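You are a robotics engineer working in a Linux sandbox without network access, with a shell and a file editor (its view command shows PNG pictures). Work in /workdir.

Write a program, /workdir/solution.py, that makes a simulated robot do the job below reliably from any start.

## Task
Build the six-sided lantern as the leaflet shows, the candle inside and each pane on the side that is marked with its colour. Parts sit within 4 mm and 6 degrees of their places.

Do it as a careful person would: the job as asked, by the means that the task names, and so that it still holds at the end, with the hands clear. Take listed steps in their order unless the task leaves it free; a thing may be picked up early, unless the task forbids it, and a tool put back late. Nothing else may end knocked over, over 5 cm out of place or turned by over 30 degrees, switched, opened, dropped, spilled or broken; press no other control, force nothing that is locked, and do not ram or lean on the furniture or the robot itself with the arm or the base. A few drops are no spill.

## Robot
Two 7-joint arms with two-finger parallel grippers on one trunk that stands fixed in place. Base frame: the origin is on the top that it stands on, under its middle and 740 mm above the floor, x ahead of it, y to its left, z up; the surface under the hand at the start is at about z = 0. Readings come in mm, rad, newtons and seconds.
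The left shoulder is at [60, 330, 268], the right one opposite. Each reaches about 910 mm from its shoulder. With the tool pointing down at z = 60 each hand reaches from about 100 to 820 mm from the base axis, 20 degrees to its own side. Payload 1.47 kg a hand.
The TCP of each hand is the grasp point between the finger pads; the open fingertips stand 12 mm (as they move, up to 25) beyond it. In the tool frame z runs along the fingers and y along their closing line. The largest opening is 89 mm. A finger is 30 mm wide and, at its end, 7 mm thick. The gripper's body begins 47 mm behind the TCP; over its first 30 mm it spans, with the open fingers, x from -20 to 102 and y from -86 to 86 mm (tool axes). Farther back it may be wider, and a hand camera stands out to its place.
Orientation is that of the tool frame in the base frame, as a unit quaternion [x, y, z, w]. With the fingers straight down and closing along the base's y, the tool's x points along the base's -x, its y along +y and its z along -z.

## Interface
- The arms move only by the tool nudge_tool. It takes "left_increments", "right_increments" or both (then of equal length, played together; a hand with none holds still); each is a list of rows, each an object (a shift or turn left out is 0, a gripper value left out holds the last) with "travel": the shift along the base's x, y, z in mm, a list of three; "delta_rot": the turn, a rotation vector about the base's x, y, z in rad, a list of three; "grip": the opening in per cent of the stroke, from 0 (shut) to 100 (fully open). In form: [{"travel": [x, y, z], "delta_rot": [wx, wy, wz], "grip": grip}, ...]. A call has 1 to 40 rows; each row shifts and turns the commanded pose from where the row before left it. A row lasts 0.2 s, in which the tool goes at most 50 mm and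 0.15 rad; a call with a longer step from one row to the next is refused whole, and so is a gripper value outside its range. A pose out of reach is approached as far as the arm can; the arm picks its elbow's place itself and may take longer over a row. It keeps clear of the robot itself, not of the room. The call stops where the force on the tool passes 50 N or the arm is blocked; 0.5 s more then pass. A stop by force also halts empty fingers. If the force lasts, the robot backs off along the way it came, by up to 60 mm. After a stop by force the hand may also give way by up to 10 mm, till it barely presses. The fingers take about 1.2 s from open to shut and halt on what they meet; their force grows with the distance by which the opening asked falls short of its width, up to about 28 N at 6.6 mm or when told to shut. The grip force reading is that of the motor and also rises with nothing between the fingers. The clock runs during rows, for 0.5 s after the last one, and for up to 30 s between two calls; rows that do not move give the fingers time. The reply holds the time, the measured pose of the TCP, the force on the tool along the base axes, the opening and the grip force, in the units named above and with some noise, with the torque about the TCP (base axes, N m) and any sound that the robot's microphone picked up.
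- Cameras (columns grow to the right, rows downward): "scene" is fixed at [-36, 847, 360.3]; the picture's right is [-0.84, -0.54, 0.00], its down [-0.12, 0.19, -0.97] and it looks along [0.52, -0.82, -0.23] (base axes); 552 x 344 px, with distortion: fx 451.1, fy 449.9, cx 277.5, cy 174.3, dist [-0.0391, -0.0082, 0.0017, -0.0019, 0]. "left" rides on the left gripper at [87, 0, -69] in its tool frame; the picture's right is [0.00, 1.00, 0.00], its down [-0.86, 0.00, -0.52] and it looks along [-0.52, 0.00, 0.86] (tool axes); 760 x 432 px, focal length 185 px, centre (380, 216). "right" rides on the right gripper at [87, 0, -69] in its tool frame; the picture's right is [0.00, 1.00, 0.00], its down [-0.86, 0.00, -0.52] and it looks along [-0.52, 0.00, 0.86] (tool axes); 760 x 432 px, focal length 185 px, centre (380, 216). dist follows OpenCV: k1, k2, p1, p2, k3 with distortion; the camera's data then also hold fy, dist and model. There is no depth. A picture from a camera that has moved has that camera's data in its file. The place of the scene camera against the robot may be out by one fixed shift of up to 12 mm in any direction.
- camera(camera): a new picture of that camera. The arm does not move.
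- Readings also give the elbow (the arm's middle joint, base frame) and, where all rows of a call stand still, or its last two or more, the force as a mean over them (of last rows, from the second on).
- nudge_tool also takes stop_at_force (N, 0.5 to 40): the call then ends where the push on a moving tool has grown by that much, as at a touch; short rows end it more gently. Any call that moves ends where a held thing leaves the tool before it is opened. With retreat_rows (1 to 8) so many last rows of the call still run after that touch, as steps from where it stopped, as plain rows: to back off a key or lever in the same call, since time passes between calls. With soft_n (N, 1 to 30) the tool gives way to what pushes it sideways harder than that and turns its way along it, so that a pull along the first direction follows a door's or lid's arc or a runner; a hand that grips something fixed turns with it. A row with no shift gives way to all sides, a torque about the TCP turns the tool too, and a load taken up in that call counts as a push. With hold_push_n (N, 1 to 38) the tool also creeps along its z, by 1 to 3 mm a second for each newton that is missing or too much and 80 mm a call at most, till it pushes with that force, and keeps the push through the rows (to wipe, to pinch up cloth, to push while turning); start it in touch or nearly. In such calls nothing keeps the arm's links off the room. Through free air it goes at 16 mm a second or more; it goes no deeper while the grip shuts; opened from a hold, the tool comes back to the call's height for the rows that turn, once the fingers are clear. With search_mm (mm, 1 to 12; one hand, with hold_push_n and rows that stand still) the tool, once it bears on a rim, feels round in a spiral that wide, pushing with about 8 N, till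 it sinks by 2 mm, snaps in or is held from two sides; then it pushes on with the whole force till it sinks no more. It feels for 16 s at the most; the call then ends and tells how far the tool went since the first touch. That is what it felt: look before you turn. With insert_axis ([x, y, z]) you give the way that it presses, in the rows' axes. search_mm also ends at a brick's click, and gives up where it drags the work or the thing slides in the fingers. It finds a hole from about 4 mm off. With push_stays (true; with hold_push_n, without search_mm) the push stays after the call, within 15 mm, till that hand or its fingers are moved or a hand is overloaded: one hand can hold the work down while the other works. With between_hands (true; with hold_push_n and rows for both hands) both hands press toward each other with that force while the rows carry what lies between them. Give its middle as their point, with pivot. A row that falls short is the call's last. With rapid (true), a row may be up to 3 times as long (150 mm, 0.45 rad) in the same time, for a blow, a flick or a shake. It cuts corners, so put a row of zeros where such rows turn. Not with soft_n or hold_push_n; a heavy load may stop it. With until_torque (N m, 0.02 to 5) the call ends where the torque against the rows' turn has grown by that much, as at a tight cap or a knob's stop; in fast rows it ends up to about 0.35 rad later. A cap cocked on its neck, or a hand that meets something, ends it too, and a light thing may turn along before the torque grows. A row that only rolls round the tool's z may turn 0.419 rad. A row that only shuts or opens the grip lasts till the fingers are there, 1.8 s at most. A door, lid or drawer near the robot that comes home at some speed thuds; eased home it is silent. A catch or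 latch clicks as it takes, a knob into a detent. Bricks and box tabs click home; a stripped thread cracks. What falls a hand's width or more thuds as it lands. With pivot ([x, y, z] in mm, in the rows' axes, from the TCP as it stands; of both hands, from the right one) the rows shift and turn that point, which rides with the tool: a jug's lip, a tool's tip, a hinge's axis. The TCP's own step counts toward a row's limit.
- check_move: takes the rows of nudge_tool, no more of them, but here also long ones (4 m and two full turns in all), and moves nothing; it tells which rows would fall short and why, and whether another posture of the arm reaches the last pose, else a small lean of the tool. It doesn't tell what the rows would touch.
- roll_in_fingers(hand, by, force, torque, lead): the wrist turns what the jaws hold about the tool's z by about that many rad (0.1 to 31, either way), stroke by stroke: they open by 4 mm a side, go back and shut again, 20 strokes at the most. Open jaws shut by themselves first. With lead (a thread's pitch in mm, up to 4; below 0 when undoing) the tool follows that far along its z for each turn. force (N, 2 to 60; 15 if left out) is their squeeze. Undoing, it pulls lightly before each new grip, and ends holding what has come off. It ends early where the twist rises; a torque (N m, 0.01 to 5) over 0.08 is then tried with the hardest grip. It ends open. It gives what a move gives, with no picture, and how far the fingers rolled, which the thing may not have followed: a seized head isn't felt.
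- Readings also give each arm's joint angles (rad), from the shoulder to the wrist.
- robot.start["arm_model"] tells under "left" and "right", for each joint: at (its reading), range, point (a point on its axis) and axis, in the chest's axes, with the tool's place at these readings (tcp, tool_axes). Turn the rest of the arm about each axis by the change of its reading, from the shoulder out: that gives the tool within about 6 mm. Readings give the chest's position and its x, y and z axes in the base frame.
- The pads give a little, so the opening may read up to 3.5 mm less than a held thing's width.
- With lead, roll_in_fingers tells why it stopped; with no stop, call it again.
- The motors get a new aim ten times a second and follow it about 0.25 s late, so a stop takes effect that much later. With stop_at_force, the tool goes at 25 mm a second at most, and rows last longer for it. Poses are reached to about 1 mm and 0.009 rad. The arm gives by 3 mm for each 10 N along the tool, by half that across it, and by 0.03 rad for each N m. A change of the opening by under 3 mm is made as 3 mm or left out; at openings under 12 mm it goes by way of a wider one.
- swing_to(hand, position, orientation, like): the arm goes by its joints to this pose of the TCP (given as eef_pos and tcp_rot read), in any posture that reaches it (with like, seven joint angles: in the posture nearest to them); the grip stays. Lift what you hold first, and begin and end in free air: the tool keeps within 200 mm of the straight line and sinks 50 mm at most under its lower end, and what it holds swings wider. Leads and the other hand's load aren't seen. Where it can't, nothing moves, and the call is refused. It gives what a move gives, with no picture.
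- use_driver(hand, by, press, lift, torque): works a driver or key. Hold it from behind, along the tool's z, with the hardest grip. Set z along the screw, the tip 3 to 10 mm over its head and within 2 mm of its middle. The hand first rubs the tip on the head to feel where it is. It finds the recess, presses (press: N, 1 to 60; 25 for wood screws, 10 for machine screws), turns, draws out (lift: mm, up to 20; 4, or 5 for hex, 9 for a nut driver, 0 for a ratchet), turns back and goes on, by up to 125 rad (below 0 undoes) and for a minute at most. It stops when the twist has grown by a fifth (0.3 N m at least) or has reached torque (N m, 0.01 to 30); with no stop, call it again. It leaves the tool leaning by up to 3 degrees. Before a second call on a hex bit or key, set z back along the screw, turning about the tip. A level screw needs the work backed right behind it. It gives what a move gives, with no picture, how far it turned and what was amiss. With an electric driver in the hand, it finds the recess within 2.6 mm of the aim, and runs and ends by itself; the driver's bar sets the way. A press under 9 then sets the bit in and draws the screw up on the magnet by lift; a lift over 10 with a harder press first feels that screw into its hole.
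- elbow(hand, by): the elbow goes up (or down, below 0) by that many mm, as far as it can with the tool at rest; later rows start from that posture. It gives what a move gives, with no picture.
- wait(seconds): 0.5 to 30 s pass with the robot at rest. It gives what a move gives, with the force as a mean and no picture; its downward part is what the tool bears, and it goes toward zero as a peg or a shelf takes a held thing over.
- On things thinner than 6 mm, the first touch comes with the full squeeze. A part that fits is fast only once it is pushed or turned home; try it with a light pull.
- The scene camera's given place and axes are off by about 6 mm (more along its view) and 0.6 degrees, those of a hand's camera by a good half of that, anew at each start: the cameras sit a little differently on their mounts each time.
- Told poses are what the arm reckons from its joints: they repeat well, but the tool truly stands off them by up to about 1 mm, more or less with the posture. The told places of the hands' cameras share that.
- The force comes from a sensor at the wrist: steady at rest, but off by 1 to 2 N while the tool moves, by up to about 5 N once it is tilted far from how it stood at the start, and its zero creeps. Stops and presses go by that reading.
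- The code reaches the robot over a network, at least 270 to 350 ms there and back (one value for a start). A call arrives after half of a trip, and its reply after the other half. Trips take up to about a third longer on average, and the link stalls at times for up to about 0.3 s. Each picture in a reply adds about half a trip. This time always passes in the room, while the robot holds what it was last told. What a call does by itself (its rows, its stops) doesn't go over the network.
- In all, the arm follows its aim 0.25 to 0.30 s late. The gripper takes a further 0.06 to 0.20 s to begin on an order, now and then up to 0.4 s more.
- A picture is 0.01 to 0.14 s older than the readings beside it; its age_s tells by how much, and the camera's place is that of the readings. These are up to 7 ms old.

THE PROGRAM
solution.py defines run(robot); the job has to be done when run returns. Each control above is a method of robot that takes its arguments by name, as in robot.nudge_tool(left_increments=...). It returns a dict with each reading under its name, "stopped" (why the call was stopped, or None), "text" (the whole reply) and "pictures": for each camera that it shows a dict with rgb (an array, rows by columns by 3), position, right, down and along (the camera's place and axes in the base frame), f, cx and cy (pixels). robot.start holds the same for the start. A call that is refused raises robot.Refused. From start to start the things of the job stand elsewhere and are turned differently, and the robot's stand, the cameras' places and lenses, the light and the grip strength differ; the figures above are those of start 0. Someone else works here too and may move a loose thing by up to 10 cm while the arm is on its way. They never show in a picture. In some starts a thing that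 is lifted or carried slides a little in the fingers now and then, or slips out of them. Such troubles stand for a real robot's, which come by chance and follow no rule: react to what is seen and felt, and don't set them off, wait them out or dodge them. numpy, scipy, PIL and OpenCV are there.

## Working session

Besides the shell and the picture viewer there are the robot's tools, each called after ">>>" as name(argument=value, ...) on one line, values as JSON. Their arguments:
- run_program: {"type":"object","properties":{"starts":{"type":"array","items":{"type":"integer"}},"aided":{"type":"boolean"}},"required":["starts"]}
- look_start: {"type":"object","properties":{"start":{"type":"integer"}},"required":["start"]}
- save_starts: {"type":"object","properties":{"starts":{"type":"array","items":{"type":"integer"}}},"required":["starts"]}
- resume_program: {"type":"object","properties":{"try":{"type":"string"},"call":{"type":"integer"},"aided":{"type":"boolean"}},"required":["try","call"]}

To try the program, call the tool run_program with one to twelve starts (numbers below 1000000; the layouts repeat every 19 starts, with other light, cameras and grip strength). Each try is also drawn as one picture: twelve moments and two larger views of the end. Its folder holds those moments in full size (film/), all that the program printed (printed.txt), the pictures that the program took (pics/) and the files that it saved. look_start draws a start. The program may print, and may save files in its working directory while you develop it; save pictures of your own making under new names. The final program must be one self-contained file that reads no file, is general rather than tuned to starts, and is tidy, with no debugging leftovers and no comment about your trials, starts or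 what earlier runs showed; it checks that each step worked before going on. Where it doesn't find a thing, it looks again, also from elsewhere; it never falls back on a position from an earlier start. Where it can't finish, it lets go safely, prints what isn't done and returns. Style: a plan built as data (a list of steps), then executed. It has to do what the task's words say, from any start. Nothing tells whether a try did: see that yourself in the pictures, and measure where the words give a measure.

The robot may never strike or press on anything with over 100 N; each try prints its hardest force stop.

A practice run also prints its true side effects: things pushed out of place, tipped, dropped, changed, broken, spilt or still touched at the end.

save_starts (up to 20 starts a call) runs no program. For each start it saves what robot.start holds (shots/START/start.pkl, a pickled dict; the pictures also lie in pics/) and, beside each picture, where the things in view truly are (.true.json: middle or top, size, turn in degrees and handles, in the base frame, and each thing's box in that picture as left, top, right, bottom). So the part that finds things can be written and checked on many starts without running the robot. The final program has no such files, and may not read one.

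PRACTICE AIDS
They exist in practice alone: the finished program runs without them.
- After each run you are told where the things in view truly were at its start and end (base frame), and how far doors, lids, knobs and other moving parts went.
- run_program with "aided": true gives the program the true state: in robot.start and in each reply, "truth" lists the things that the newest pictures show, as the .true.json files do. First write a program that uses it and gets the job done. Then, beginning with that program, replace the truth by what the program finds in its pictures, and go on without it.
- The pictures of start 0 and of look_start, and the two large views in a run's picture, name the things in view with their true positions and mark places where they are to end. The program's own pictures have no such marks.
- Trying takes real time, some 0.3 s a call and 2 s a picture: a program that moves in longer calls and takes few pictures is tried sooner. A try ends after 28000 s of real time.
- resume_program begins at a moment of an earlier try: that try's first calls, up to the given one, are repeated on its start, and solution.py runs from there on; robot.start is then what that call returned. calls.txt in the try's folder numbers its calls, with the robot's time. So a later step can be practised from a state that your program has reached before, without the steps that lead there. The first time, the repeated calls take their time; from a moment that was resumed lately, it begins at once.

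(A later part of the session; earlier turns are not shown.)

```bash
cd /workdir; cat src/e_hands.py
```

```text
# ---------------------------------------------------------------- moving

TOOL_DOWN = np.diag([-1.0, 1.0, -1.0, 1.0])
STROKE = 89.0
TRAVEL_HEIGHT = 280.0
MEETING = np.array([420.0, 0.0, 250.0])         # where the hands show and pass things to each other
TRUNK_ROOM = 150.0          # the least distance of an elbow from the trunk's axis
ELBOW_ROOM = 130.0          # what stands beside the robot is unknown, so the elbows stay this close or as they began
EXTRA_ROOMS = {0: 0, 60: 200, 300: 1500}        # how much farther out they may go if need be, and the cost of that


class Trouble(Exception):
    """A step did not go as planned."""


class NoWay(Trouble):
    """As things stand, a move cannot even be begun."""


def tool_at(spot, heading, z=None):
    """The tool pointing down at this spot, its camera looking along the heading."""
    return place(spot[0], spot[1], spot[2] if z is None else z, heading) @ TOOL_DOWN


def nodded(angle):
    """Turns the tool about the line along which its fingers close, lifting its camera."""
    return twist([0, 0, 0, 0, angle, 0])


def heading_of(tool):
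    _, _, z, w = Rotation.from_matrix((tool @ TOOL_DOWN)[:3, :3]).as_quat()
    return np.degrees(2 * np.arctan2(z, w))


def raised(at, by):
    return place(z=by) @ at


def at_height(at, z):
    return raised(at, z - at[2, 3])


def blend(a, b, share):
    turn = Rotation.from_matrix(b[:3, :3] @ a[:3, :3].T).as_rotvec()
    return frame(Rotation.from_rotvec(turn * share).as_matrix() @ a[:3, :3], a[:3, 3] + (b[:3, 3] - a[:3, 3]) * share)


def straight(a, b, step=40.0, turn=7.0):
    change = untwist(inverse(a) @ b)
    count = int(max(1, np.ceil(np.linalg.norm(change[:3]) / step), np.ceil(np.linalg.norm(change[3:]) / turn)))
    return [blend(a, b, (k + 1) / count) for k in range(count)]


def rows_along(start, path):
    return [{"travel": (b[:3, 3] - a[:3, 3]).tolist(),
             "delta_rot": Rotation.from_matrix(b[:3, :3] @ a[:3, :3].T).as_rotvec().tolist()}
            for a, b in zip([start] + path, path)]


class Arm:
    """The links of one arm. Like the robot, it follows a path with the least turning of its joints."""

    def __init__(self, model, chest):
        self.zero, self.limits = np.array(model["at"]), np.array(model["range"])
        self.points = np.add(model["point"], chest)
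        self.axes = model["axis"] / np.linalg.norm(model["axis"], axis=1, keepdims=True)
        self.tool = frame(Rotation.from_matrix(np.transpose(model["tool_axes"])).as_matrix(), np.add(model["tcp"], chest))

    def links(self, joints):
        """The tool's place, and a point on each joint's axis with that axis."""
        moved, points, axes = np.eye(4), [], []
        for point, axis, change in zip(self.points, self.axes, joints - self.zero):
            points.append(apply(moved, point))
            axes.append(moved[:3, :3] @ axis)
            turn = cv2.Rodrigues(axis * change)[0]
            moved = moved @ frame(turn, point - turn @ point)
        return moved @ self.tool, np.array(points), np.array(axes)

    def solve(self, joints, goal):
        """The posture near this one that reaches the goal, or None."""
        for _ in range(30):
            tool, points, axes = self.links(joints)
            miss = np.r_[(goal[:3, 3] - tool[:3, 3]) / 1000, cv2.Rodrigues(goal[:3, :3] @ tool[:3, :3].T)[0].ravel()]
            if np.linalg.norm(miss) < 0.001:
                free = (joints > self.limits[:, 0] + 0.05) & (joints < self.limits[:, 1] - 0.05)
                easy = abs(joints[1]) < 1.2 and joints[3] > 0.7 and joints[5] > 0.4     # elbow up, elbow and wrist bent
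                return joints if free.all() and easy and np.hypot(*points[3, :2]) > TRUNK_ROOM else None
            step = np.linalg.pinv(np.vstack([np.cross(axes, tool[:3, 3] - points).T / 1000, axes.T])) @ miss
            joints = joints + step / max(1, abs(step).max() / 0.2)
        return None

    def sticks_out(self, joints):
        """How far the elbow's housing stands out sideways past the shoulder."""
        _, points, axes = self.links(joints)
        outward, hub = np.sign(points[0, 1]), points[3] - 115 * axes[3]
        rim = outward * hub[1] + 45 * np.hypot(axes[3, 0], axes[3, 2])
        return max(rim, outward * points[2, 1] + 60) - abs(points[0, 1])

    def follows(self, joints, path, room):
        """Whether the arm gets along the path from this posture with that much room for its elbow."""
        for goal in path:
            joints = self.solve(joints, goal)
            if joints is None or self.sticks_out(joints) > room:
                return False
        return True


class Hand:
    """One arm with its gripper and camera. Its places are those that its camera reckons with."""

    def __init__(self, robot, name, readings):
        self.robot, self.name, self.readings = robot, name, readings
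        self.side = 1 if name == "left" else -1
        self.arm = Arm(robot.start["arm_model"][name], robot.start["chest position"])
        self.shoulder = self.arm.points[0, :2]
        self.mount = np.eye(4)
        self.offset = np.zeros(3)
        self.part = self.grasp = None                       # the part in the fingers, and how it was picked up
        self.known = self.seemed = self.held = None         # its place in the tool frame: see hold and has_slid
        self.elbow_room = max(ELBOW_ROOM, self.arm.sticks_out(np.array(self.read("joint angles"))))

    def read(self, what):
        return self.readings[f"{self.name}_{what}"]

    @property
    def at(self):
        return frame(Rotation.from_quat(self.read("tcp_rot")).as_matrix(), self.offset + self.read("eef_pos"))

    def aside(self, by=330):
        return tool_at([430, self.side * by, 330], 180)

    def level(self, back):
        """The tool pointing across to the other hand's side, that far back from where it would pass a part."""
        return tool_at(MEETING + [0, self.side * (back - 40), 0], self.side * 90) @ nodded(90)

    def polar(self, at):
        x, y = at[:2, 3] - self.shoulder
        return np.hypot(x, y), np.degrees(np.arctan2(y, x))

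    def wrist(self, at):
        """The wrist's turn from the middle of its range, where the camera looks back at the shoulder."""
        return wrap(heading_of(at) - self.polar(at)[1] - 180)

    def looking_at(self, at, wrist, z):
        """The tool over a place with the wrist turned by that much, so that its camera has a good view of it."""
        heading = self.polar(at)[1] + 180 - self.side * wrist
        return tool_at(at[:3, 3] + 30 * place(yaw=heading)[:3, 0], heading, z)

    def arc(self, a, b, step=40.0, turn=7.5):
        """A path round the shoulder on which the wrist does not pass its stop."""
        ends = np.array([[*self.polar(at), at[2, 3], self.wrist(at)] for at in (a, b)])
        leans = [inverse(tool_at(at[:3, 3], heading_of(at))) @ at for at in (a, b)]
        radius, azimuth, z, wrist = ends[1] - ends[0]
        length = np.linalg.norm([radius, np.radians(azimuth) * ends[:, 0].max(), z])
        angle = np.hypot(azimuth + wrist, np.linalg.norm(untwist(inverse(leans[0]) @ leans[1])[3:]))
        count = int(max(1, np.ceil(length / step), np.ceil(angle / turn)))
        path = []
        for share in (np.arange(count) + 1) / count:
            radius, azimuth, z, wrist = ends[0] + (ends[1] - ends[0]) * share
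            spot = np.r_[self.shoulder + radius * place(yaw=azimuth)[:2, 0], z]
            path.append(tool_at(spot, azimuth + wrist + 180) @ blend(*leans, share))
        return path

    def route(self, a, b, **pace):
        """The path between two places: up if need be, across at a safe height, and down."""
        over_a, over_b = (at_height(at, max(at[2, 3], TRAVEL_HEIGHT)) for at in (a, b))
        return straight(a, over_a, **pace) + self.arc(over_a, over_b, **pace) + straight(over_b, b, **pace)

    def posture(self, path, extra_room=0):
        """Joint angles at the path's beginning from which the arm can follow it with its elbow tucked in, or None."""
        azimuth, wrist = np.radians([self.polar(path[0])[1], self.wrist(path[0])])
        for swivel in (0, 0.4, -0.4, 0.8, -0.8, 1.2, -1.2, 1.6, -1.6):
            seed = np.array([-self.side * azimuth + swivel, 0, -swivel, 1.9, 0, 1.25, self.side * wrist])
            joints = self.arm.solve(seed, path[0])
            if joints is not None and self.arm.follows(joints, path, self.elbow_room + extra_room):
                return joints
        return None

    def swing(self, path, joints=None):
        """Brings the hand up, and over to the high place where a path begins, in a posture that suits that path."""
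        goal = path[0]
        for extra_room in EXTRA_ROOMS:
            joints = self.posture(path, extra_room) if joints is None else joints
        if joints is None:
            raise Trouble(f"the {self.name} arm does not reach there")
        self.rise()
        try:
            reply = self.robot.swing_to(hand=self.name, position=goal[:3, 3].tolist(), like=joints.tolist(),
                                        orientation=Rotation.from_matrix(goal[:3, :3]).as_quat().tolist())
        except self.robot.Refused as refusal:
            raise Trouble(f"the {self.name} arm cannot swing there ({refusal})")
        self.readings.update(reply)
        if reply["stopped"]:
            raise Trouble(f"the {self.name} arm did not get there ({reply['stopped']})")

    def send(self, rows, opening=None, **options):
        """Plays the rows, and returns why they were stopped, if they were."""
        if opening is not None:
            rows = [dict(row, grip=float(np.clip(100 * opening / STROKE, 0, 100))) for row in rows]
        for first in range(0, len(rows), 40):
            reply = self.robot.nudge_tool(**{f"{self.name}_increments": rows[first:first + 40]}, **options)
            self.readings.update(reply)
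            if reply["stopped"]:
                return reply["stopped"]
        return None

    def follow(self, path, opening=None):
        stopped = self.send(rows_along(self.at, path) + [{"travel": [0, 0, 0]}] * 2, opening)
        miss = untwist(inverse(path[-1]) @ self.at)
        if stopped or np.linalg.norm(miss[:3]) > 15 or np.linalg.norm(miss[3:]) > 4:
            raise Trouble(f"the {self.name} arm did not get there ({stopped or 'out of reach'})")

    def manages(self, path, extra_room):
        return self.arm.follows(np.array(self.read("joint angles")), path, self.elbow_room + extra_room + 15)

    def travel(self, goal):
        """Goes to the goal by a safe way, changing the arm's posture if that keeps the elbow tucked in."""
        path = self.arc(self.at, goal, 25) if gap(self.at, goal) < 25 else self.route(self.at, goal)
        high, over = (at_height(at, max(at[2, 3], TRAVEL_HEIGHT + 50)) for at in (self.at, goal))
        for extra_room in EXTRA_ROOMS:
            if self.manages(path, extra_room):
                return self.follow(path)
            joints = self.posture([over] + straight(over, goal), extra_room)
            if joints is not None:
                self.glide(high)
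                self.swing([over], joints)
                return self.glide(goal)
        raise Trouble(f"the {self.name} arm cannot get there with this grip")

    def rise(self, step=40.0):
        if self.at[2, 3] < TRAVEL_HEIGHT - 10:
            self.glide(at_height(self.at, TRAVEL_HEIGHT), step=step)

    def glide(self, goal, opening=None, step=25.0):
        self.follow(straight(self.at, goal, step), opening)

    def settle(self, goal, within=0.3):
        """Comes to the goal as closely as the joints allow."""
        for attempt in range(5):
            miss = untwist(inverse(self.at) @ goal)
            if np.linalg.norm(miss[:2]) < within + 0.04 * attempt and abs(miss[2]) < 1 and abs(miss[3:]).max() < 0.35:
                return
            self.glide(goal, step=12)
        if np.linalg.norm(self.at[:3, 3] - goal[:3, 3]) > 3:
            raise Trouble(f"the {self.name} arm is held back")

    def shift(self, by, step, opening=None, **options):
        """A straight move from the commanded place, which leaves a sideways press as it is."""
        count = int(max(1, np.ceil(np.linalg.norm(by) / step)))
        return self.send([{"travel": (np.array(by, float) / count).tolist()}] * count, opening, **options)

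    def feel(self, by, step, force, **options):
        """Shifts by that much or till it touches, and tells whether it touched."""
        return self.shift(by, step, stop_at_force=force, **options) is not None

    def feel_down(self, by, step, force, **options):
        return by > 0.2 and self.feel([0, 0, -by], step, force, **options)

    def lower(self, goal, guarded):
        """Comes down to the goal, feeling its way over the last stretch; tells whether it got there untouched."""
        self.glide(raised(goal, np.clip(self.at[2, 3] - goal[2, 3], 0, guarded)))
        return not self.feel_down(self.at[2, 3] - goal[2, 3], 5, 5)

    def push_home(self, goal, depth):
        """Pushes the part down into a seat that deep, yielding sideways at its mouth.

        Returns how far it stays short of the goal, or None if it meets nothing.
        """
        def short():
            return self.at[2, 3] - goal[2, 3]
        touched = (self.feel_down(short() - max(depth - 20, -7), 1.5, 10, soft_n=1)
                   or self.feel_down(short() - 8, 4, 8) or self.feel_down(short() + 7, 1.5, 8))
        return short() if touched else None

    def withdraw(self):
        """Takes a level hand back from the meeting place and aside."""
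        if lean_of(self.at) > 70:
            self.glide(self.level(130))
            path = self.arc(self.at, self.aside())
            if self.manages(path, 0):
                self.follow(path)
            else:
                self.swing(path[-1:])

    def can_follow(self, path):
        reply = self.robot.check_move(**{f"{self.name}_increments": rows_along(self.at, path)})
        return f"{self.name} hand would fall short" not in reply

    def grip(self, opening):
        self.send([{}], opening)

    def close_on(self, goal, out, grasp):
        """Feels its way in to a grip and closes, or else backs out. Across a part it first finds what that lies on."""
        growth, self.grasp = finger_length(grasp.width) - finger_length(grasp.opening), grasp
        touched = self.feel(goal[:3, 3] - self.at[:3, 3] - (growth + 5) * grasp.across * out, 5 - 2 * grasp.across, 5)
        if not touched or grasp.across and (self.at[:3, 3] - goal[:3, 3]) @ out < 4:
            if grasp.across:
                self.shift(growth * out, 3)
            else:
                self.settle(goal)
            self.grip(0)
            if self.holds():
                return True
            self.grip(grasp.opening)
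        self.shift(60 * out, 10)
        return False

    def holds(self):
        return abs(self.read("opening") - self.grasp.width) < min(4, self.grasp.width / 2)

    def let_go(self):
        self.part.left_at, self.part = self.at, None
        self.grip(self.grasp.opening)

    def look(self):
        view = View(self.robot.camera(camera=self.name)["pictures"][self.name], self.mount, self.read("opening"))
        self.offset = view.tool[:3, 3] - self.read("eef_pos")
        return view

    def hold(self, held, seemed=None):
        """Notes the part's place in the tool frame, and where the hand's own camera then makes it out to be."""
        self.known = self.held = held
        self.seemed = held if seemed is None else seemed

    def has_slid(self, view, others):
        """Whether the part has moved in the fingers by more than their own camera can follow."""
        if not self.holds():
            raise Trouble("it slipped out of the fingers")
        seems = fit_in_hand(view, self.part, self.known, others)
        if seems is None or np.linalg.norm(seems[:3, 3] - self.seemed[:3, 3]) > 4:
            return True
        self.held = seems @ inverse(self.seemed) @ self.known
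        return False
```

```bash
cd /workdir; cat src/c_vision.py src/d_search.py
```

```text
# ---------------------------------------------------------------- seeing

CAMERA_IN_TOOL = frame(Rotation.from_euler("y", -31.1, degrees=True).as_matrix() @ place(yaw=90)[:3, :3], [87, 0, -69])
Fit = namedtuple("Fit", "at share count spread")


class View:
    """A picture of a hand camera. The mount is that camera's offset from its told place."""

    def __init__(self, picture, mount, opening):
        self.rgb = np.asarray(picture["rgb"], np.uint8)
        self.focal = picture["f"]
        self.centre = np.array([picture["cx"], picture["cy"]]) - 0.5
        axes = Rotation.from_matrix(np.column_stack([picture[k] for k in ("right", "down", "along")])).as_matrix()
        self.told = frame(axes, picture["position"])
        self.tool = self.told @ inverse(CAMERA_IN_TOOL)
        self.mount = mount
        self.gripper = Shape().add(gripper_shape(opening), self.tool)

    @property
    def camera(self):
        return self.told @ self.mount

    @cached_property
    def tones(self):
        return Tones(self)

    def pixels(self, points):
        seen = apply(inverse(self.camera), points)
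        return self.focal * seen[..., :2] / np.maximum(seen[..., 2:], 1.0) + self.centre

    def sample(self, pixels, image=None):
        columns, rows = np.moveaxis(np.float32(pixels), -1, 0)
        return np.float32(cv2.remap(self.rgb if image is None else image, columns, rows, cv2.INTER_LINEAR))

    def inside(self, pixels, border=4):
        return ((pixels > border) & (pixels < np.array(self.rgb.shape[1::-1]) - 1 - border)).all(-1)

    def hidden(self, points, shape, margin):
        """Which points lie behind the shape's solids, grown by the margin."""
        eye = self.camera[:3, 3]
        out = np.zeros(len(points), bool)
        for _, faces in shape.solids:
            start = points @ faces[:, :3].T + faces[:, 3] - margin
            end = faces[:, :3] @ eye + faces[:, 3] - margin
            crossing = start / np.where(start == end, 1e-9, start - end)
            enter = np.where((start > 0) & (end <= 0), crossing, 0).max(1)
            leave = np.where((start <= 0) & (end > 0), crossing, 1).min(1)
            out |= (enter < leave) & ~((start > 0) & (end > 0)).any(1)
        return out

    def shows(self, points, own, others):
        free = self.inside(self.pixels(points)) & ~self.hidden(points, self.gripper, 1.0)
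        return free & ~self.hidden(points, own, -0.4) & ~self.hidden(points, others, 1.5)


class Probe:
    """The contrast across each visible edge point of a shape in one view, and how those points move with it."""
    STEP = 0.25

    def __init__(self, view, shape, at, others, reach):
        points, directions = shape.outline(apply(inverse(at), view.camera[:3, 3]))
        shown = view.shows(apply(at, points), Shape().add(shape, at), others)
        points, directions = points[shown], directions[shown]
        to_camera = inverse(view.camera) @ at
        seen, along = apply(to_camera, points), directions @ to_camera[:3, :3].T
        plane = np.cross(seen, along)
        plane /= np.linalg.norm(plane[:, :2], axis=1, keepdims=True) + 1e-9
        slope = plane * view.focal / seen[:, 2:]
        own = slope @ to_camera[:3, :3]
        self.by_place = np.hstack([own, np.radians(np.cross(points, own))])
        self.by_mount = -np.hstack([slope, np.radians(np.cross(seen, slope))])
        self.offsets = np.arange(-reach - 1.5, reach + 1.6, self.STEP)
        self.contrast = np.zeros((len(points), len(self.offsets)))
        if len(points):
            rays = view.pixels(apply(at, points))[:, None] + self.offsets[:, None] * plane[:, None, :2]
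            change = gaussian_filter1d(view.sample(rays), 0.5 / self.STEP, axis=1, order=1) / self.STEP
            self.contrast = np.linalg.norm(change, axis=2)

    def support(self, steps):
        """How well the edges would lie on contrast after each of these small steps of the shape."""
        peaks = self.contrast - gaussian_filter1d(self.contrast, 2.0 / self.STEP, axis=1, mode="nearest")
        peaks = np.maximum(peaks, 0)
        peaks = gaussian_filter1d(peaks / (peaks + 4), 0.6 / self.STEP, axis=1)
        index = np.rint((steps @ self.by_place.T - self.offsets[0]) / self.STEP).astype(int)
        return peaks[np.arange(len(peaks)), np.clip(index, 0, len(self.offsets) - 1)].sum(1)

    def nearest(self, reach):
        """The offset in pixels of the picture's edge from each point, and whether there is such an edge."""
        before, here, after = self.contrast[:, :-2], self.contrast[:, 1:-1], self.contrast[:, 2:]
        offsets = self.offsets[1:-1]
        merit = np.sqrt(here) * np.exp(-0.5 * (offsets / reach) ** 2) * ((here > before) & (here >= after) & (here > 5))
        pick = np.arange(len(merit)), merit.argmax(1)
        bend = np.minimum(before[pick] - 2 * here[pick] + after[pick], -1e-6)
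        offset = offsets[pick[1]] + self.STEP * np.clip((before[pick] - after[pick]) / (2 * bend), -1, 1)
        return offset, merit[pick] > 0


ON_TABLE = np.array([20, 20, 0, 0, 0, 20.0])


def snap(views, shape, starts, others, span, toll=0.0, start_toll=0.0):
    """The place with the best edge support on grids round the starts, that far along and about each own axis."""
    shares = np.stack(np.meshgrid(*(np.linspace(-1, 1, 13) if s else [0.0] for s in span)), -1).reshape(-1, 6)
    support = np.array([sum(Probe(view, shape, at, others, 16).support(shares * span) for view in views)
                        - start_toll * k for k, at in enumerate(starts)]) - toll * np.sqrt(abs(shares)).sum(1)
    start, step = np.unravel_index(support.argmax(), support.shape)
    return starts[start] @ twist(shares[step] * span)


def fit(views, shape, at, others, freedom=ON_TABLE, mount_freedom=np.zeros(6), reaches=(2.5, 1.5, 1.0, 1.0)):
    """Moves the shape, and the camera's mount if that is given freedom, till its edges lie on those in the views."""
    freedom = np.r_[freedom, mount_freedom]
    free = freedom > 0
    prior, total = np.diag(1 / freedom[free] ** 2), np.zeros(free.sum())
    for reach in reaches:
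        probes = [Probe(view, shape, at, others, 2 * reach) for view in views]
        offset, found = np.hstack([probe.nearest(reach) for probe in probes])
        slopes = np.vstack([np.hstack([probe.by_place, probe.by_mount]) for probe in probes])[:, free]
        step = np.zeros(12)
        for _ in range(6):
            miss = offset - slopes @ step[free]
            weight = found / (1 + (miss / (0.4 * reach)) ** 2)
            information = (slopes.T * weight) @ slopes + prior
            step[free] = np.linalg.solve(information, (slopes.T * weight) @ offset - prior @ total)
        total += step[free]
        at = at @ twist(step[:6])
        for view in views:
            view.mount = view.mount @ twist(step[6:])
    spread = np.zeros(12)
    spread[free] = np.sqrt(np.diag(np.linalg.inv(information)))
    return Fit(at, (found * (abs(miss) < 0.8)).sum() / max(1, len(miss)), len(miss), spread[:6])


def fit_mount(sightings, shape):
    """Finds a camera's mount from its views of a shape on the table, each with the place where it seemed to be."""
    views = [view for view, _ in sightings]
    effects = np.vstack([np.hstack([np.eye(3, 2), -view.camera[:3, :3]]) for view in views])
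    x, y, *shift = np.linalg.lstsq(effects, np.hstack([at[:3, 3] for _, at in sightings]), rcond=None)[0]
    for view in views:
        view.mount = view.mount @ place(*shift)
    at = place(x, y, 0, yaw_of(sightings[-1][1]))
    return fit(views, shape, at, Shape(), ON_TABLE, np.array([3, 3, 3, 0.6, 0.6, 0.6]), (4, 2.5, 1.5, 1, 1))



# Ranges of log(red / green), log(green / blue) and log(green), each taken against the table's, and perhaps of
# log(green) against its surroundings.
TONES = {
    "table": [(-0.08, 0.07), (-0.1, 0.12), (-9, 0.16)],
    "cream": [(-0.15, 0.08), (-0.08, 0.25), (0.16, 9)],
    "pale": [(-0.15, 0.12), (-0.08, 0.33), (-9, 9), (0.12, 9)],
    "wood": [(0.08, 0.38), (0.02, 0.33), (-9, -0.2)],
    "warm": [(0.09, 0.36), (0.3, 0.72), (-9, 9)],
    "brass": [(0.08, 0.6), (0.55, 9), (-9, 9)],
    "green": [(-9, -0.06), (0.1, 9), (-9, 9)],
    "blue": [(-9, 0.1), (-9, -0.14), (-9, 9)],
    "orange": [(0.34, 9), (0.05, 9), (-9, 9)],
    "peach": [(0.12, 0.5), (0.2, 0.8), (-0.03, 9)],
}
COLOURS = ("blue", "green", "orange")
MARK_TONES = ("blue", "green", "peach")
BLENDS = {"glass": COLOURS, "mark": MARK_TONES}
WORK_AREA = np.array([(40.0, -520.0), (640.0, 660.0)])


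class Tones:
    """The colours in a view, freed of the camera's cast."""

    def __init__(self, view):
        self.view, self.maps = view, {}
        table = block(range(100, 520, 20), range(-300, 460, 20), [0])
        table = table[view.shows(table, Shape(), Shape())]
        white = np.median(view.sample(view.pixels(table)[None])[0], 0) if len(table) else view.rgb.mean((0, 1))
        smooth = cv2.GaussianBlur(np.float32(view.rgb), (0, 0), 0.6)
        red, green, blue = np.moveaxis(np.log((smooth + 4) / (white + 4)), 2, 0)
        around = np.log((cv2.medianBlur(view.rgb[..., 1].copy(), 91) + 4.0) / (white[1] + 4))
        self.ratios = np.float16(np.dstack([red - green, green - blue, green, green - around]))
        rows, columns = np.mgrid[2:view.rgb.shape[0]:4, 2:view.rgb.shape[1]:4]
        rays = np.dstack([(np.dstack([columns, rows]) - view.centre) / view.focal, np.ones(rows.shape)])
        covered = view.hidden(apply(view.camera, 400 * rays.reshape(-1, 3)), view.gripper, 2.0)
        self.clear = cv2.resize(np.uint8(~covered).reshape(rows.shape), view.rgb.shape[1::-1])

    def likeness(self, colour):
        """From 0 to 1 for each pixel."""
        if colour in BLENDS:
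            return np.max([self.likeness(one) for one in BLENDS[colour]], 0)
        low, high = np.float32(TONES[colour]).T
        ratios = self.ratios[..., :len(low)]
        return np.clip(np.minimum(ratios - low, high - ratios).min(2) / 0.08 + 0.5, 0, 1)

    def votes(self, colour, points):
        """1 where a point shows that colour, -1 where it shows another, 0 where it is out of sight."""
        if colour not in self.maps:
            self.maps[colour] = np.int16(100 * (2 * self.likeness(colour) - 1) * self.clear)
        return self.view.sample(self.view.pixels(points), self.maps[colour]) / 100


def likely_places(views, shape, area, yaws, count=6, cell=4.0, rim=32):
    """The places in the area where the views best show the shape's colours."""
    x, y = np.meshgrid(*(np.arange(low - rim * cell, high + rim * cell, cell) for low, high in area.T), indexing="ij")
    spots = [(colour, point, weight) for colour, points, weight in shape.patches for point in points]
    maps = {(colour, z): sum(view.tones.votes(colour, np.dstack([x, y, np.full(x.shape, z)])) for view in views)
            for colour, z in {(colour, point[2]) for colour, point, _ in spots}}
    rows, columns = np.array(x.shape) - 2 * rim
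    score = np.zeros((len(yaws), rows, columns), np.float32)
    for layer, yaw in zip(score, yaws):
        cells = rim + np.rint(apply(place(yaw=yaw), [point for _, point, _ in spots]) / cell).astype(int)
        for (colour, point, weight), (i, j, _) in zip(spots, cells):
            layer += weight * maps[colour, point[2]][i:i + rows, j:j + columns]
    found = []
    for _ in range(count):
        k, i, j = np.unravel_index(score.argmax(), score.shape)
        found.append(place(x[i + rim, j + rim], y[i + rim, j + rim], 0, yaws[k]))
        score[abs(yaws - yaws[k]) <= 15, max(0, i - 4):i + 5, max(0, j - 4):j + 5] = -np.inf
    return found


def colour_match(views, shape, at, others):
    """The share of the shape's patches in sight that show their colour."""
    total = seen = 0.0
    for view in views:
        for colour, points, weight in shape.patches:
            points = apply(at, points)
            points = points[view.shows(points, Shape(), others)]
            if len(points):
                total += weight * view.tones.votes(colour, points[None]).sum()
                seen += weight * len(points)
    return 0.5 + 0.5 * total / seen if seen else 0.0


def best_views(views, shape, at, others, count=4):
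    """The views that show most of the shape, and show it largest."""
    def extent(view):
        points = apply(at, shape.outline(apply(inverse(at), view.camera[:3, 3]))[0][::3])
        points = points[view.shows(points, Shape().add(shape, at), others)]
        return (1 / np.linalg.norm(points - view.camera[:3, 3], axis=1)).sum()
    return sorted(views, key=extent, reverse=True)[:count]


def colour_votes(views, colours, points, others):
    """For each colour, the share of the points in sight that show it."""
    votes = [[view.tones.votes(colour, points[None])[0][view.shows(points, Shape(), others)] for view in views]
             for colour in colours]
    return np.array([(np.hstack(some) + 1).sum() / max(2, 2 * len(np.hstack(some))) for some in votes])


def two_of_each(votes):
    """Gives six things two of each colour by their votes; None if another way to do so is nearly as good."""
    orders = sorted(set(permutations([0, 0, 1, 1, 2, 2])), key=lambda order: -votes[range(6), order].sum())
    if votes[range(6), orders[0]].sum() - votes[range(6), orders[1]].sum() < 0.3:
        return None
    return [COLOURS[k] for k in orders[0]]


# ---------------------------------------------------------------- a part that may lie anyhow

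def unexplained(view, part, known):
    """Votes for each pixel: for the part's colour in patches of its size, but not where a known part accounts for it."""
    likeness = cv2.morphologyEx(view.tones.likeness(part.tone), cv2.MORPH_CLOSE, np.ones((7, 7)))
    breadth = int(2 * np.ptp(part.kind.shape.corners[:, 0]))
    votes = 2 * likeness - 0.7 - 1.3 * cv2.blur(likeness, (breadth, breadth)) ** 2
    for other in known:
        cover = np.zeros(votes.shape, np.uint8)
        for corners, _ in other.kind.standing.solids:
            cv2.fillConvexPoly(cover, cv2.convexHull(np.int32(view.pixels(apply(other.at, corners)).round())), 1)
        cover = cv2.dilate(cover, np.ones((3, 3))) > 0
        votes[cover] = np.maximum(votes[cover], 0) * (other.tone != part.tone)
    return votes * view.tones.clear


def blobs(views, maps, near, cell=8.0):
    """Yields the spots over the table that get most votes, by turns near a place and anywhere; more with more views."""
    steps = [np.arange(low, high, cell) for low, high in WORK_AREA.T] + [np.arange(cell / 2, 120, cell)]
    grid = np.stack(np.meshgrid(*steps, indexing="ij"), -1)
    rows = grid.reshape(len(grid), -1, 3)
    total = sum(view.sample(view.pixels(rows), votes) for view, votes in zip(views, maps)).reshape(grid.shape[:3])
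    total = gaussian_filter(np.maximum(total, 0) ** 2, 1.5)
    close_by = np.linalg.norm(grid[..., :2] - near[:2, 3], axis=3) < 170
    for k in range(len(views) + 3):
        spot = grid[np.unravel_index((total * (close_by | k % 2)).argmax(), total.shape)]
        total[np.linalg.norm((grid - spot) * [1, 1, 0.7], axis=3) < 40] = -1
        yield spot


def fill_blob(views, maps, shape, spot, aloft):
    """The place near a spot, up to that far over the table, in which the shape covers most votes, and those votes."""
    random = np.random.default_rng(0)
    points = random.uniform(shape.corners.min(0), shape.corners.max(0), (1000, 3))
    points = points[shape.clearance(points) < 0][:80]
    middle = points.mean(0)
    turns, spots = Rotation.from_quat(random.normal(size=(3000, 4))), random.normal(spot, 10, (3000, 3))
    for size in np.geomspace(1, 0.05, 12):
        cloud = (points - middle) @ turns.inv().as_matrix()
        spots[:, 2] = np.clip(spots[:, 2], -cloud[..., 2].min(1), aloft - cloud[..., 2].min(1))
        merit = np.zeros(len(spots))
        for view, votes in zip(views, maps):
            pixels = view.pixels(spots[:, None] + cloud)
            spread = pixels - pixels.mean(1, keepdims=True)
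            merit += view.sample(pixels, votes).mean(1) * np.sqrt(abs(np.linalg.det(spread.transpose(0, 2, 1) @ spread)))
        best = np.argsort(-merit)[:12].repeat(40)
        at = frame(turns[best[0]].as_matrix(), spots[best[0]]) @ place(*-middle)
        turns = turns[best] * Rotation.from_rotvec(random.normal(0, 0.3 * size, (len(best), 3)))
        spots = random.normal(spots[best], 10 * size)
    return at, merit.max()


def end_for_end(at, length):
    return at @ twist([0, 0, length, 180, 0, 0])


def right_way_round(views, shape, at):
    """Shifts a round part along its axis, or turns it end for end, till its outline is what stands out in the views."""
    radius, length = shape.corners.max(0)[[0, 2]]
    along, across = np.arange(-25.0, length + 26), np.array([-radius - 4, *radius * np.linspace(-0.76, 0.76, 7), radius + 4])
    stands_out = 0
    for view in views:
        side = unit(np.cross(at[:3, 2], at[:3, 3] - view.camera[:3, 3]))
        points = at[:3, 3] + along[:, None, None] * at[:3, 2] + across[:, None] * side
        tones = np.log(view.sample(view.pixels(points)) + 8)
        change = tones[:, 1:-1, None] - tones[:, None, [0, -1]]
        change = np.linalg.norm(change - 0.7 * change.mean(3, keepdims=True), axis=3).min(2)
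        stands_out = stands_out + np.tanh(change / 0.2) - 0.5
    strip = block(across[1:-1], [0], along).reshape(-1, len(along), 3).swapaxes(0, 1)
    choices = [turned @ place(z=shift) for turned in (np.eye(4), end_for_end(np.eye(4), length)) for shift in range(-22, 23)]
    return at @ max(choices, key=lambda choice: stands_out[shape.clearance(apply(inverse(choice), strip)) < 0].sum())


def notch_contrast(view, at):
    """How much a post's top differs from its middle at the two notches that its grooves leave, and opposite them."""
    tones = np.log(view.sample(view.pixels(apply(at, [POST_MIDDLE] + NOTCHES))) + 8)
    return np.linalg.norm(tones[1:] - tones[0].mean(0), axis=2).mean(1) @ [1, 1, -1, -1]


def fit_loose(views, kind, at, others, reaches=(4, 2.5, 1.5, 1, 1)):
    """Fits a part that is free to lie any way, from about this place."""
    freedom = np.array([3, 3, 3, 3, 3, 3 * (not kind.rolls)])
    at = snap(views, kind.rough, [at], others, [0, 0, 6, 0, 0, 30 * (kind.name == "roof")], toll=2)
    found = fit(views, kind.rough, at, others, freedom, reaches=reaches)
    if kind.rolls and lean_of(found.at) > 45:
        turned = fit(views, kind.rough, right_way_round(views, kind.rough, found.at), others, freedom)
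        return turned if turned.share > found.share - 0.15 else found
    if found.at[2, 2] < -0.5 and kind.name != "roof":
        return fit(views, kind.rough, end_for_end(found.at, kind.rough.corners[:, 2].max()), others, freedom)
    return found


def worth_of(found, views, part, others):
    """How well a fit agrees with the views in its edges and its colour without lying inside other parts; 1.5 at best."""
    points = apply(found.at, part.kind.rough.filling)
    inside = (others.clearance(points) < -1.5) & (points[:, 2] > DECK + 3)
    colour = colour_votes(views, [part.tone], points, others)[0]
    return found.share * found.count / (found.count + 25) + 0.5 * colour - 2 * max(0, inside.mean() - 0.05)


def best_nearby(found, views, part, others, trials=24):
    """Fits a loose part again from places scattered round the best one so far, since one fit may stick at wrong edges."""
    random, middle = np.random.default_rng(0), place(*part.kind.rough.filling.mean(0))
    for _ in range(trials):
        at = found.at @ middle @ twist(random.normal(0, [5, 5, 5, 7, 7, 7])) @ inverse(middle)
        found = max(found, fit_loose(views, part.kind, at, others), key=lambda one: worth_of(one, views, part, others))
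    return found


def levelled(views, shape, at, others):
    """Makes a part's edges level that are nearly so, if it then rests on the table or a deck and the views allow it."""
    def refit(at):
        return fit(views, shape, at, others, np.array([3, 3, 3, 0, 0, 0]), reaches=(1.5, 1, 1))

    found, middle = refit(at), place(*apply(at, shape.filling.mean(0)))
    for axis in (2, 0, 1):
        edge = found.at[:3, axis]
        tip = np.degrees(np.arcsin(edge[2].clip(-1, 1))) * unit(np.cross([0, 0, 1], edge))
        if abs(edge[2]) < 0.15:
            level = refit(middle @ twist([0, 0, 0, *tip]) @ inverse(middle) @ found.at)
            miss = min(np.array([0, DECK + 1]) - apply(level.at, shape.corners)[:, 2].min(), key=abs)
            if abs(miss) < 5 and level.share > found.share - 0.04:
                found = level._replace(at=raised(level.at, miss))
    return found.at


def turned_by_grooves(views, at, others):
    """Turns a post that is more or less upright about its axis, till its grooves are where the views show them."""
    above = [view for view in views if view.shows(apply(at, POST_MIDDLE), Shape(), others).all()
             and unit(apply(inverse(at), view.camera[:3, 3]) - [0, 0, POST_LENGTH])[2] > 0.5]
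    turns = [at @ place(yaw=yaw) for yaw in range(0, 360, 4)]
    at = max(turns, key=lambda at: sum(notch_contrast(view, at) for view in above))
    return fit(views, POST, at, others, np.array([1, 1, 1, 1, 1, 5])).at


# ---------------------------------------------------------------- a part in the fingers

def fit_in_hand(view, part, held, others):
    """The part's place in the tool frame if it has slid straight down or twisted, or None if it is not seen there."""
    shape, up = Shape().add(part.kind.shape, held), (view.tool @ held)[:3, 2]
    if part.colour:
        slides = np.arange(-34, 6, 0.5)
        strip = apply(view.tool @ held, block(np.arange(-24.5, 25), [0], [PANE_HEIGHT]))
        strip = strip[np.argsort(np.linalg.norm(strip - view.camera[:3, 3], axis=1))]
        line = np.vstack([strip, strip + strip[-1] - strip[0]]) + slides[:, None, None] * up
        likeness = view.tones.likeness(part.colour)
        votes = np.max([view.sample(view.pixels(line + y * view.tool[:3, 1]), likeness) for y in (-1, 0, 1)], 0)
        merit = votes[:, :len(strip)].mean(1) - votes[:, len(strip):].mean(1)
        if merit.max() < 0.3:
            return None
        at = frame(view.tool[:3, :3], view.tool[:3, 3] + slides[merit.argmax()] * up)
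        found = fit([view], shape, at, others, np.array([0, 1, 0, 0.3, 0, 0]), reaches=(1.5, 1, 1))
    else:
        twists = part.kind.name == "roof" or wrap(15 * round(heading_of(inverse(held)) / 15)) in GROOVE_IN_SIGHT
        starts = [frame(view.tool[:3, :3], view.tool[:3, 3] + slide * up) for slide in range(0, -33, -4)]
        at = snap([view], shape, starts, others, [0, 1.5, 2, 0, 0, 0], start_toll=0.4)
        at = snap([view], shape, [at], others, [0, 0, 1.5, 0, 3 * (part.kind.name != "candle"), 9 * twists], toll=3)
        found = fit([view], shape, at, others, np.array([0.5, 1, 3, 0.3, 0.3, 3 * twists]), reaches=(1.5, 1, 1))
    return inverse(view.tool) @ found.at @ held if found.share > 0.45 else None


def fit_from_two_sides(views, part, held):
    """The part's place in the tool frame of the first view, after any slide or swivel between the pads, or None."""
    tool, fingers, down = views[0].tool, views[0].gripper, -held[:3, 2]
    shape, starts = Shape().add(part.kind.rough, held), [tool]
    for swivels in np.array_split(np.arange(-45, 46, 3), 5):
        trials = [tool @ twist([*slide * down, 0, swivel, 0]) for slide in range(-6, 37, 6) for swivel in swivels]
        starts.append(snap(views, shape, trials, fingers, [8, 0, 4, 0, 0, 0]))
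    fits = [fit_loose(views, part.kind, at @ held, fingers, reaches=(2.5, 1.5, 1, 1)) for at in starts]
    found = max(fits, key=lambda found: found.share)
    return inverse(tool) @ found.at if found.share > 0.55 else None
```

```bash
cd /workdir; for d in runs/034_start* runs/036_start*; do echo $d $(tail -n 1 $d/calls.txt | cut -c1-80); done; cat spy.py; cat ed.py
```

```text
runs/034_start33 473 891.0 s swing_to
runs/034_start34 491 951.9 s swing_to
runs/034_start35 452 881.7 s swing_to
runs/034_start36 584 1179.0 s swing_to
runs/034_start37 559 1127.2 s swing_to
runs/034_start38 520 1001.6 s swing_to
runs/034_start44 454 886.9 s swing_to
runs/034_start51 470 861.9 s swing_to
runs/036_start48 836 1768.0 s swing_to
runs/036_start49 705 1621.2 s swing_to
runs/036_start50 4916 10469.6 s swing_to
runs/036_start52 448 1143.7 s swing_to
runs/036_start53 697 1458.9 s swing_to
runs/036_start54 785 1676.5 s swing_to
runs/036_start55 867 1908.0 s swing_to
runs/036_start56 773 1664.6 s swing_to


# ======== development wrapper
import pickle,builtins,time,inspect,traceback
def log(*a):
    with open('log.txt','a') as f: builtins.print(*a,file=f)
def print(*a): log('PRINT',SPY.n,*a); builtins.print(f'[{SPY.n}]',*(str(x)[:170] for x in a))
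def ps(at): return 'None' if at is None else '%.1f %.1f %.1f y%.1f l%.1f'%(*at[:3,3],yaw_of(at),lean_of(at))
def callers(): return '<'.join(f.function for f in inspect.stack(0)[2:9] if f.function not in('call','w','look','<genexpr>','<listcomp>','run','run0','carry_out','ap','advance','make_move','send','<module>'))
class Spy:
    def __init__(s,robot): s.r=robot; s.start=robot.start; s.Refused=robot.Refused; s.n=0; s.last=robot.start; s.truth=None; s.B=None
    def __getattr__(s,name):
        def call(**kw):
            try: r=getattr(s.r,name)(**kw)
            except s.Refused as e: log('   REFUSED',name,callers(),str(e)[:300],{k:np.round(v,2) for k,v in kw.items() if k in('position','like')}); raise
            s.n+=1
            if name=='camera':
                hn=kw['camera']; h=s.B.hands[hn=='right']; T=s.B.table; s.truth=r.get('truth')
                state=dict(things=[t.at for t in T.things],parts=[(p.kind.name,p.colour,p.thing and (T.things+[T.ground]).index(p.thing),p.local,p.fitted) for p in T.parts],marks=T.marks,part=h.part and T.parts.index(h.part),as_taken=h.known,held=h.held)
                pickle.dump(dict(p=dict(r['pictures'][hn]),hand=hn,read={k:v for k,v in s.last.items() if k not in('pictures','text','truth')},truth=r.get('truth'),tag=callers(),mount=h.mount,state=state),open(f'p{s.n:03d}.pkl','wb'))
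            elif name=='check_move':
                if 'fall short' in r['text']: print('CHECK',r['text'][:200])
            else:
                s.last=r
                if r['stopped'] and 'as was asked' not in r['stopped']: print('stopped',callers(),r['stopped'][:70],r['left_eef_pos' if 'left hand' in r['stopped'] else 'right_eef_pos'])
                if 'out of reach' in r['text']: print('REACH',callers(),[l for l in r['text'].split('\n') if 'out of reach' in l][0][50:])
                if 'sound' in r['text'] or 'heard' in r['text']: print('SOUND',[l for l in r['text'].split('\n') if 'sound' in l or 'heard' in l])
                if 'leant' in r['text']: print('LEANT',callers())
            return r
        return call
def spy(owner,name,text):
    f=getattr(owner,name) if owner else globals()[name]
    def w(*a,**k):
        r=f(*a,**k); t=text(r,*a,**k)
        if t: log(f'[{SPY.n} {SPY.last["time_s"]:.0f}s]',t)
        return r
    setattr(owner,name,w) if owner else globals().__setitem__(name,w)
LASTFIT=[None]
spy(None,'fit',lambda r,*a,**k:LASTFIT.__setitem__(0,r))
spy(Table,'track',lambda r,T,v,th,load:(r or print('LOST',th.name,'%.2f'%LASTFIT[0].share,LASTFIT[0].count,callers())) and f'  track {th.name} {ps(th.at)} s{LASTFIT[0].share:.2f} n{LASTFIT[0].count}')
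spy(Table,'search',lambda r,T,v,th,**k:f'search {th.name} {k} {r and ps(r.at)} {r and round(r.share,2)}')
spy(Table,'locate',lambda r,T,v,p,g:f'  locate {p.kind.name} {untwist(inverse(g[0])@r.at).round(1)} s{r.share:.2f} n{r.count} sd {r.spread.round(1)}')
spy(Builder,'calibrate',lambda r,B,h:f'calib {h.name} {untwist(h.mount).round(2)} s{LASTFIT[0].share:.2f}')
ap0=Builder.approach
def ap(B,o):
    try: r=ap0(B,o)
    except NoWay: print('NO WAY',o.__name__); raise
    if r.grip and r.part.thing is B.table.ground: print('WAY',r.grip.purpose,r.hand.name,'cost %.0f lean %.0f'%(r.grip.cost,lean_of(r.part.at@r.grip.tool)))
    return r
Builder.approach=ap
spy(Builder,'approach',lambda r,B,o:(f'{name_of(r.part.colour,r.part.kind.name).upper()} {r.hand.name} turn {heading_of(r.grip.tool):.0f} lean {lean_of(r.grip.tool):.0f} r {r.hand.polar(r.path[0])[0]:.0f} wrist {r.hand.wrist(r.path[0]):.0f} {r.hand.wrist(r.path[-1]):.0f} cost {r.grip.cost}' if r.grip else print('SHOVE',r.hand.name,r.path[1][:3,3].round(),r.path[-2][:3,3].round())))
spy(Hand,'swing',lambda r,h,*a:'travel' in callers() and print('REPOSTURE',h.name,callers()))
MID=dict(post=62,pane=54,candle=34,roof=51); KEY=dict(post='post',pane='pane',candle='votive',roof='roof')
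def versus(part,at):
    c=apply(at,[0,0,MID[part.kind.name]]); T=[t for t in SPY.truth or [] if t['name'].endswith(KEY[part.kind.name])]
    if not T: return f'{c.round()} lean {lean_of(at):.0f} yaw {yaw_of(at):.0f}'
    t=min(T,key=lambda t:np.linalg.norm(c-t['centre']))
    return f"{c.round()} err {(c-t['centre']).round(1)} lean {lean_of(at):.1f}/{t['tilt']} yaw {yaw_of(at):.0f}/{t['yaw']:.0f}"
spy(None,'fit_from_two_sides',lambda r,V,p,h:print('TWO SIDES',p.kind.name,'s%.2f'%LASTFIT[0].share,None if r is None else f'{untwist(inverse(h)@r).round(1)} {versus(p,V[0].tool@r)}'))
spy(Table,'track_stray',lambda r,T,v,p:f'  stray {r} s{LASTFIT[0].share:.2f} n{LASTFIT[0].count} {versus(p,p.at)}')
spy(Hand,'close_on',lambda r,h,g,o,gr:f'  close {r} opening {h.read("opening")} miss {untwist(inverse(g)@h.at).round(1)} force {h.read("ft_force")}')
spy(None,'fit_in_hand',lambda r,v,p,h,o:'  in hand '+('None' if r is None else f'{untwist(inverse(h)@r).round(1)} s{LASTFIT[0].share:.2f}'))
spy(Hand,'push_home',lambda r,h,g,d:((r is None or r>np.clip(d/3,4,7)) and print(f'JAM {h.part.kind.name} {r and round(r,1)}')) or f'  short {r and round(r,1)} miss {untwist(inverse(g)@h.at).round(1)}')
spy(Table,'sits',lambda r,T,v,p:None if r else 'NOT SITTING' if 'look_for' in callers() else print('NOT SITTING',p.kind.name))
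spy(Hand,'look',lambda r,h:None)
def strays():
    out=[]
    for t in SPY.truth or []:
        if t['name'].split()[-1] in('post','pane','votive','roof') and (t['tilt']>4): out.append((t['name'],t['centre'],t['yaw'],t['tilt']))
    return out
spy(Builder,'look_for',lambda r,B,p,*a:print('FOUND',p.thing and (p.thing.name,versus(p,p.at)),'' if p.thing else strays()))
run0=globals().get("run0",run)
def run(robot):
    global SPY
    np.set_printoptions(precision=2,suppress=True,linewidth=200)
    SPY=Spy(robot); init=Builder.__init__
    def w(B,r): init(B,r); SPY.B=B
    Builder.__init__=w
    try: run0(SPY)
    finally: Builder.__init__=init
    builtins.print('time',SPY.last['time_s'],'cpu %.0f'%time.process_time())
def sub(path, old, new, count=1):
    s=open(path).read(); assert s.count(old)>=1, (path, old[:60]); open(path,'w').write(s.replace(old,new,count))
def cut(path, a, b, new):
    s=open(path).read(); i=s.index(a); j=s.index(b,i) if b else len(s); open(path,'w').write(s[:i]+new+s[j:])
A,B,C,D,E,F,G=('src/%s.py'%n for n in 'a_head b_shapes c_vision d_search e_hands f_world g_job'.split())
```

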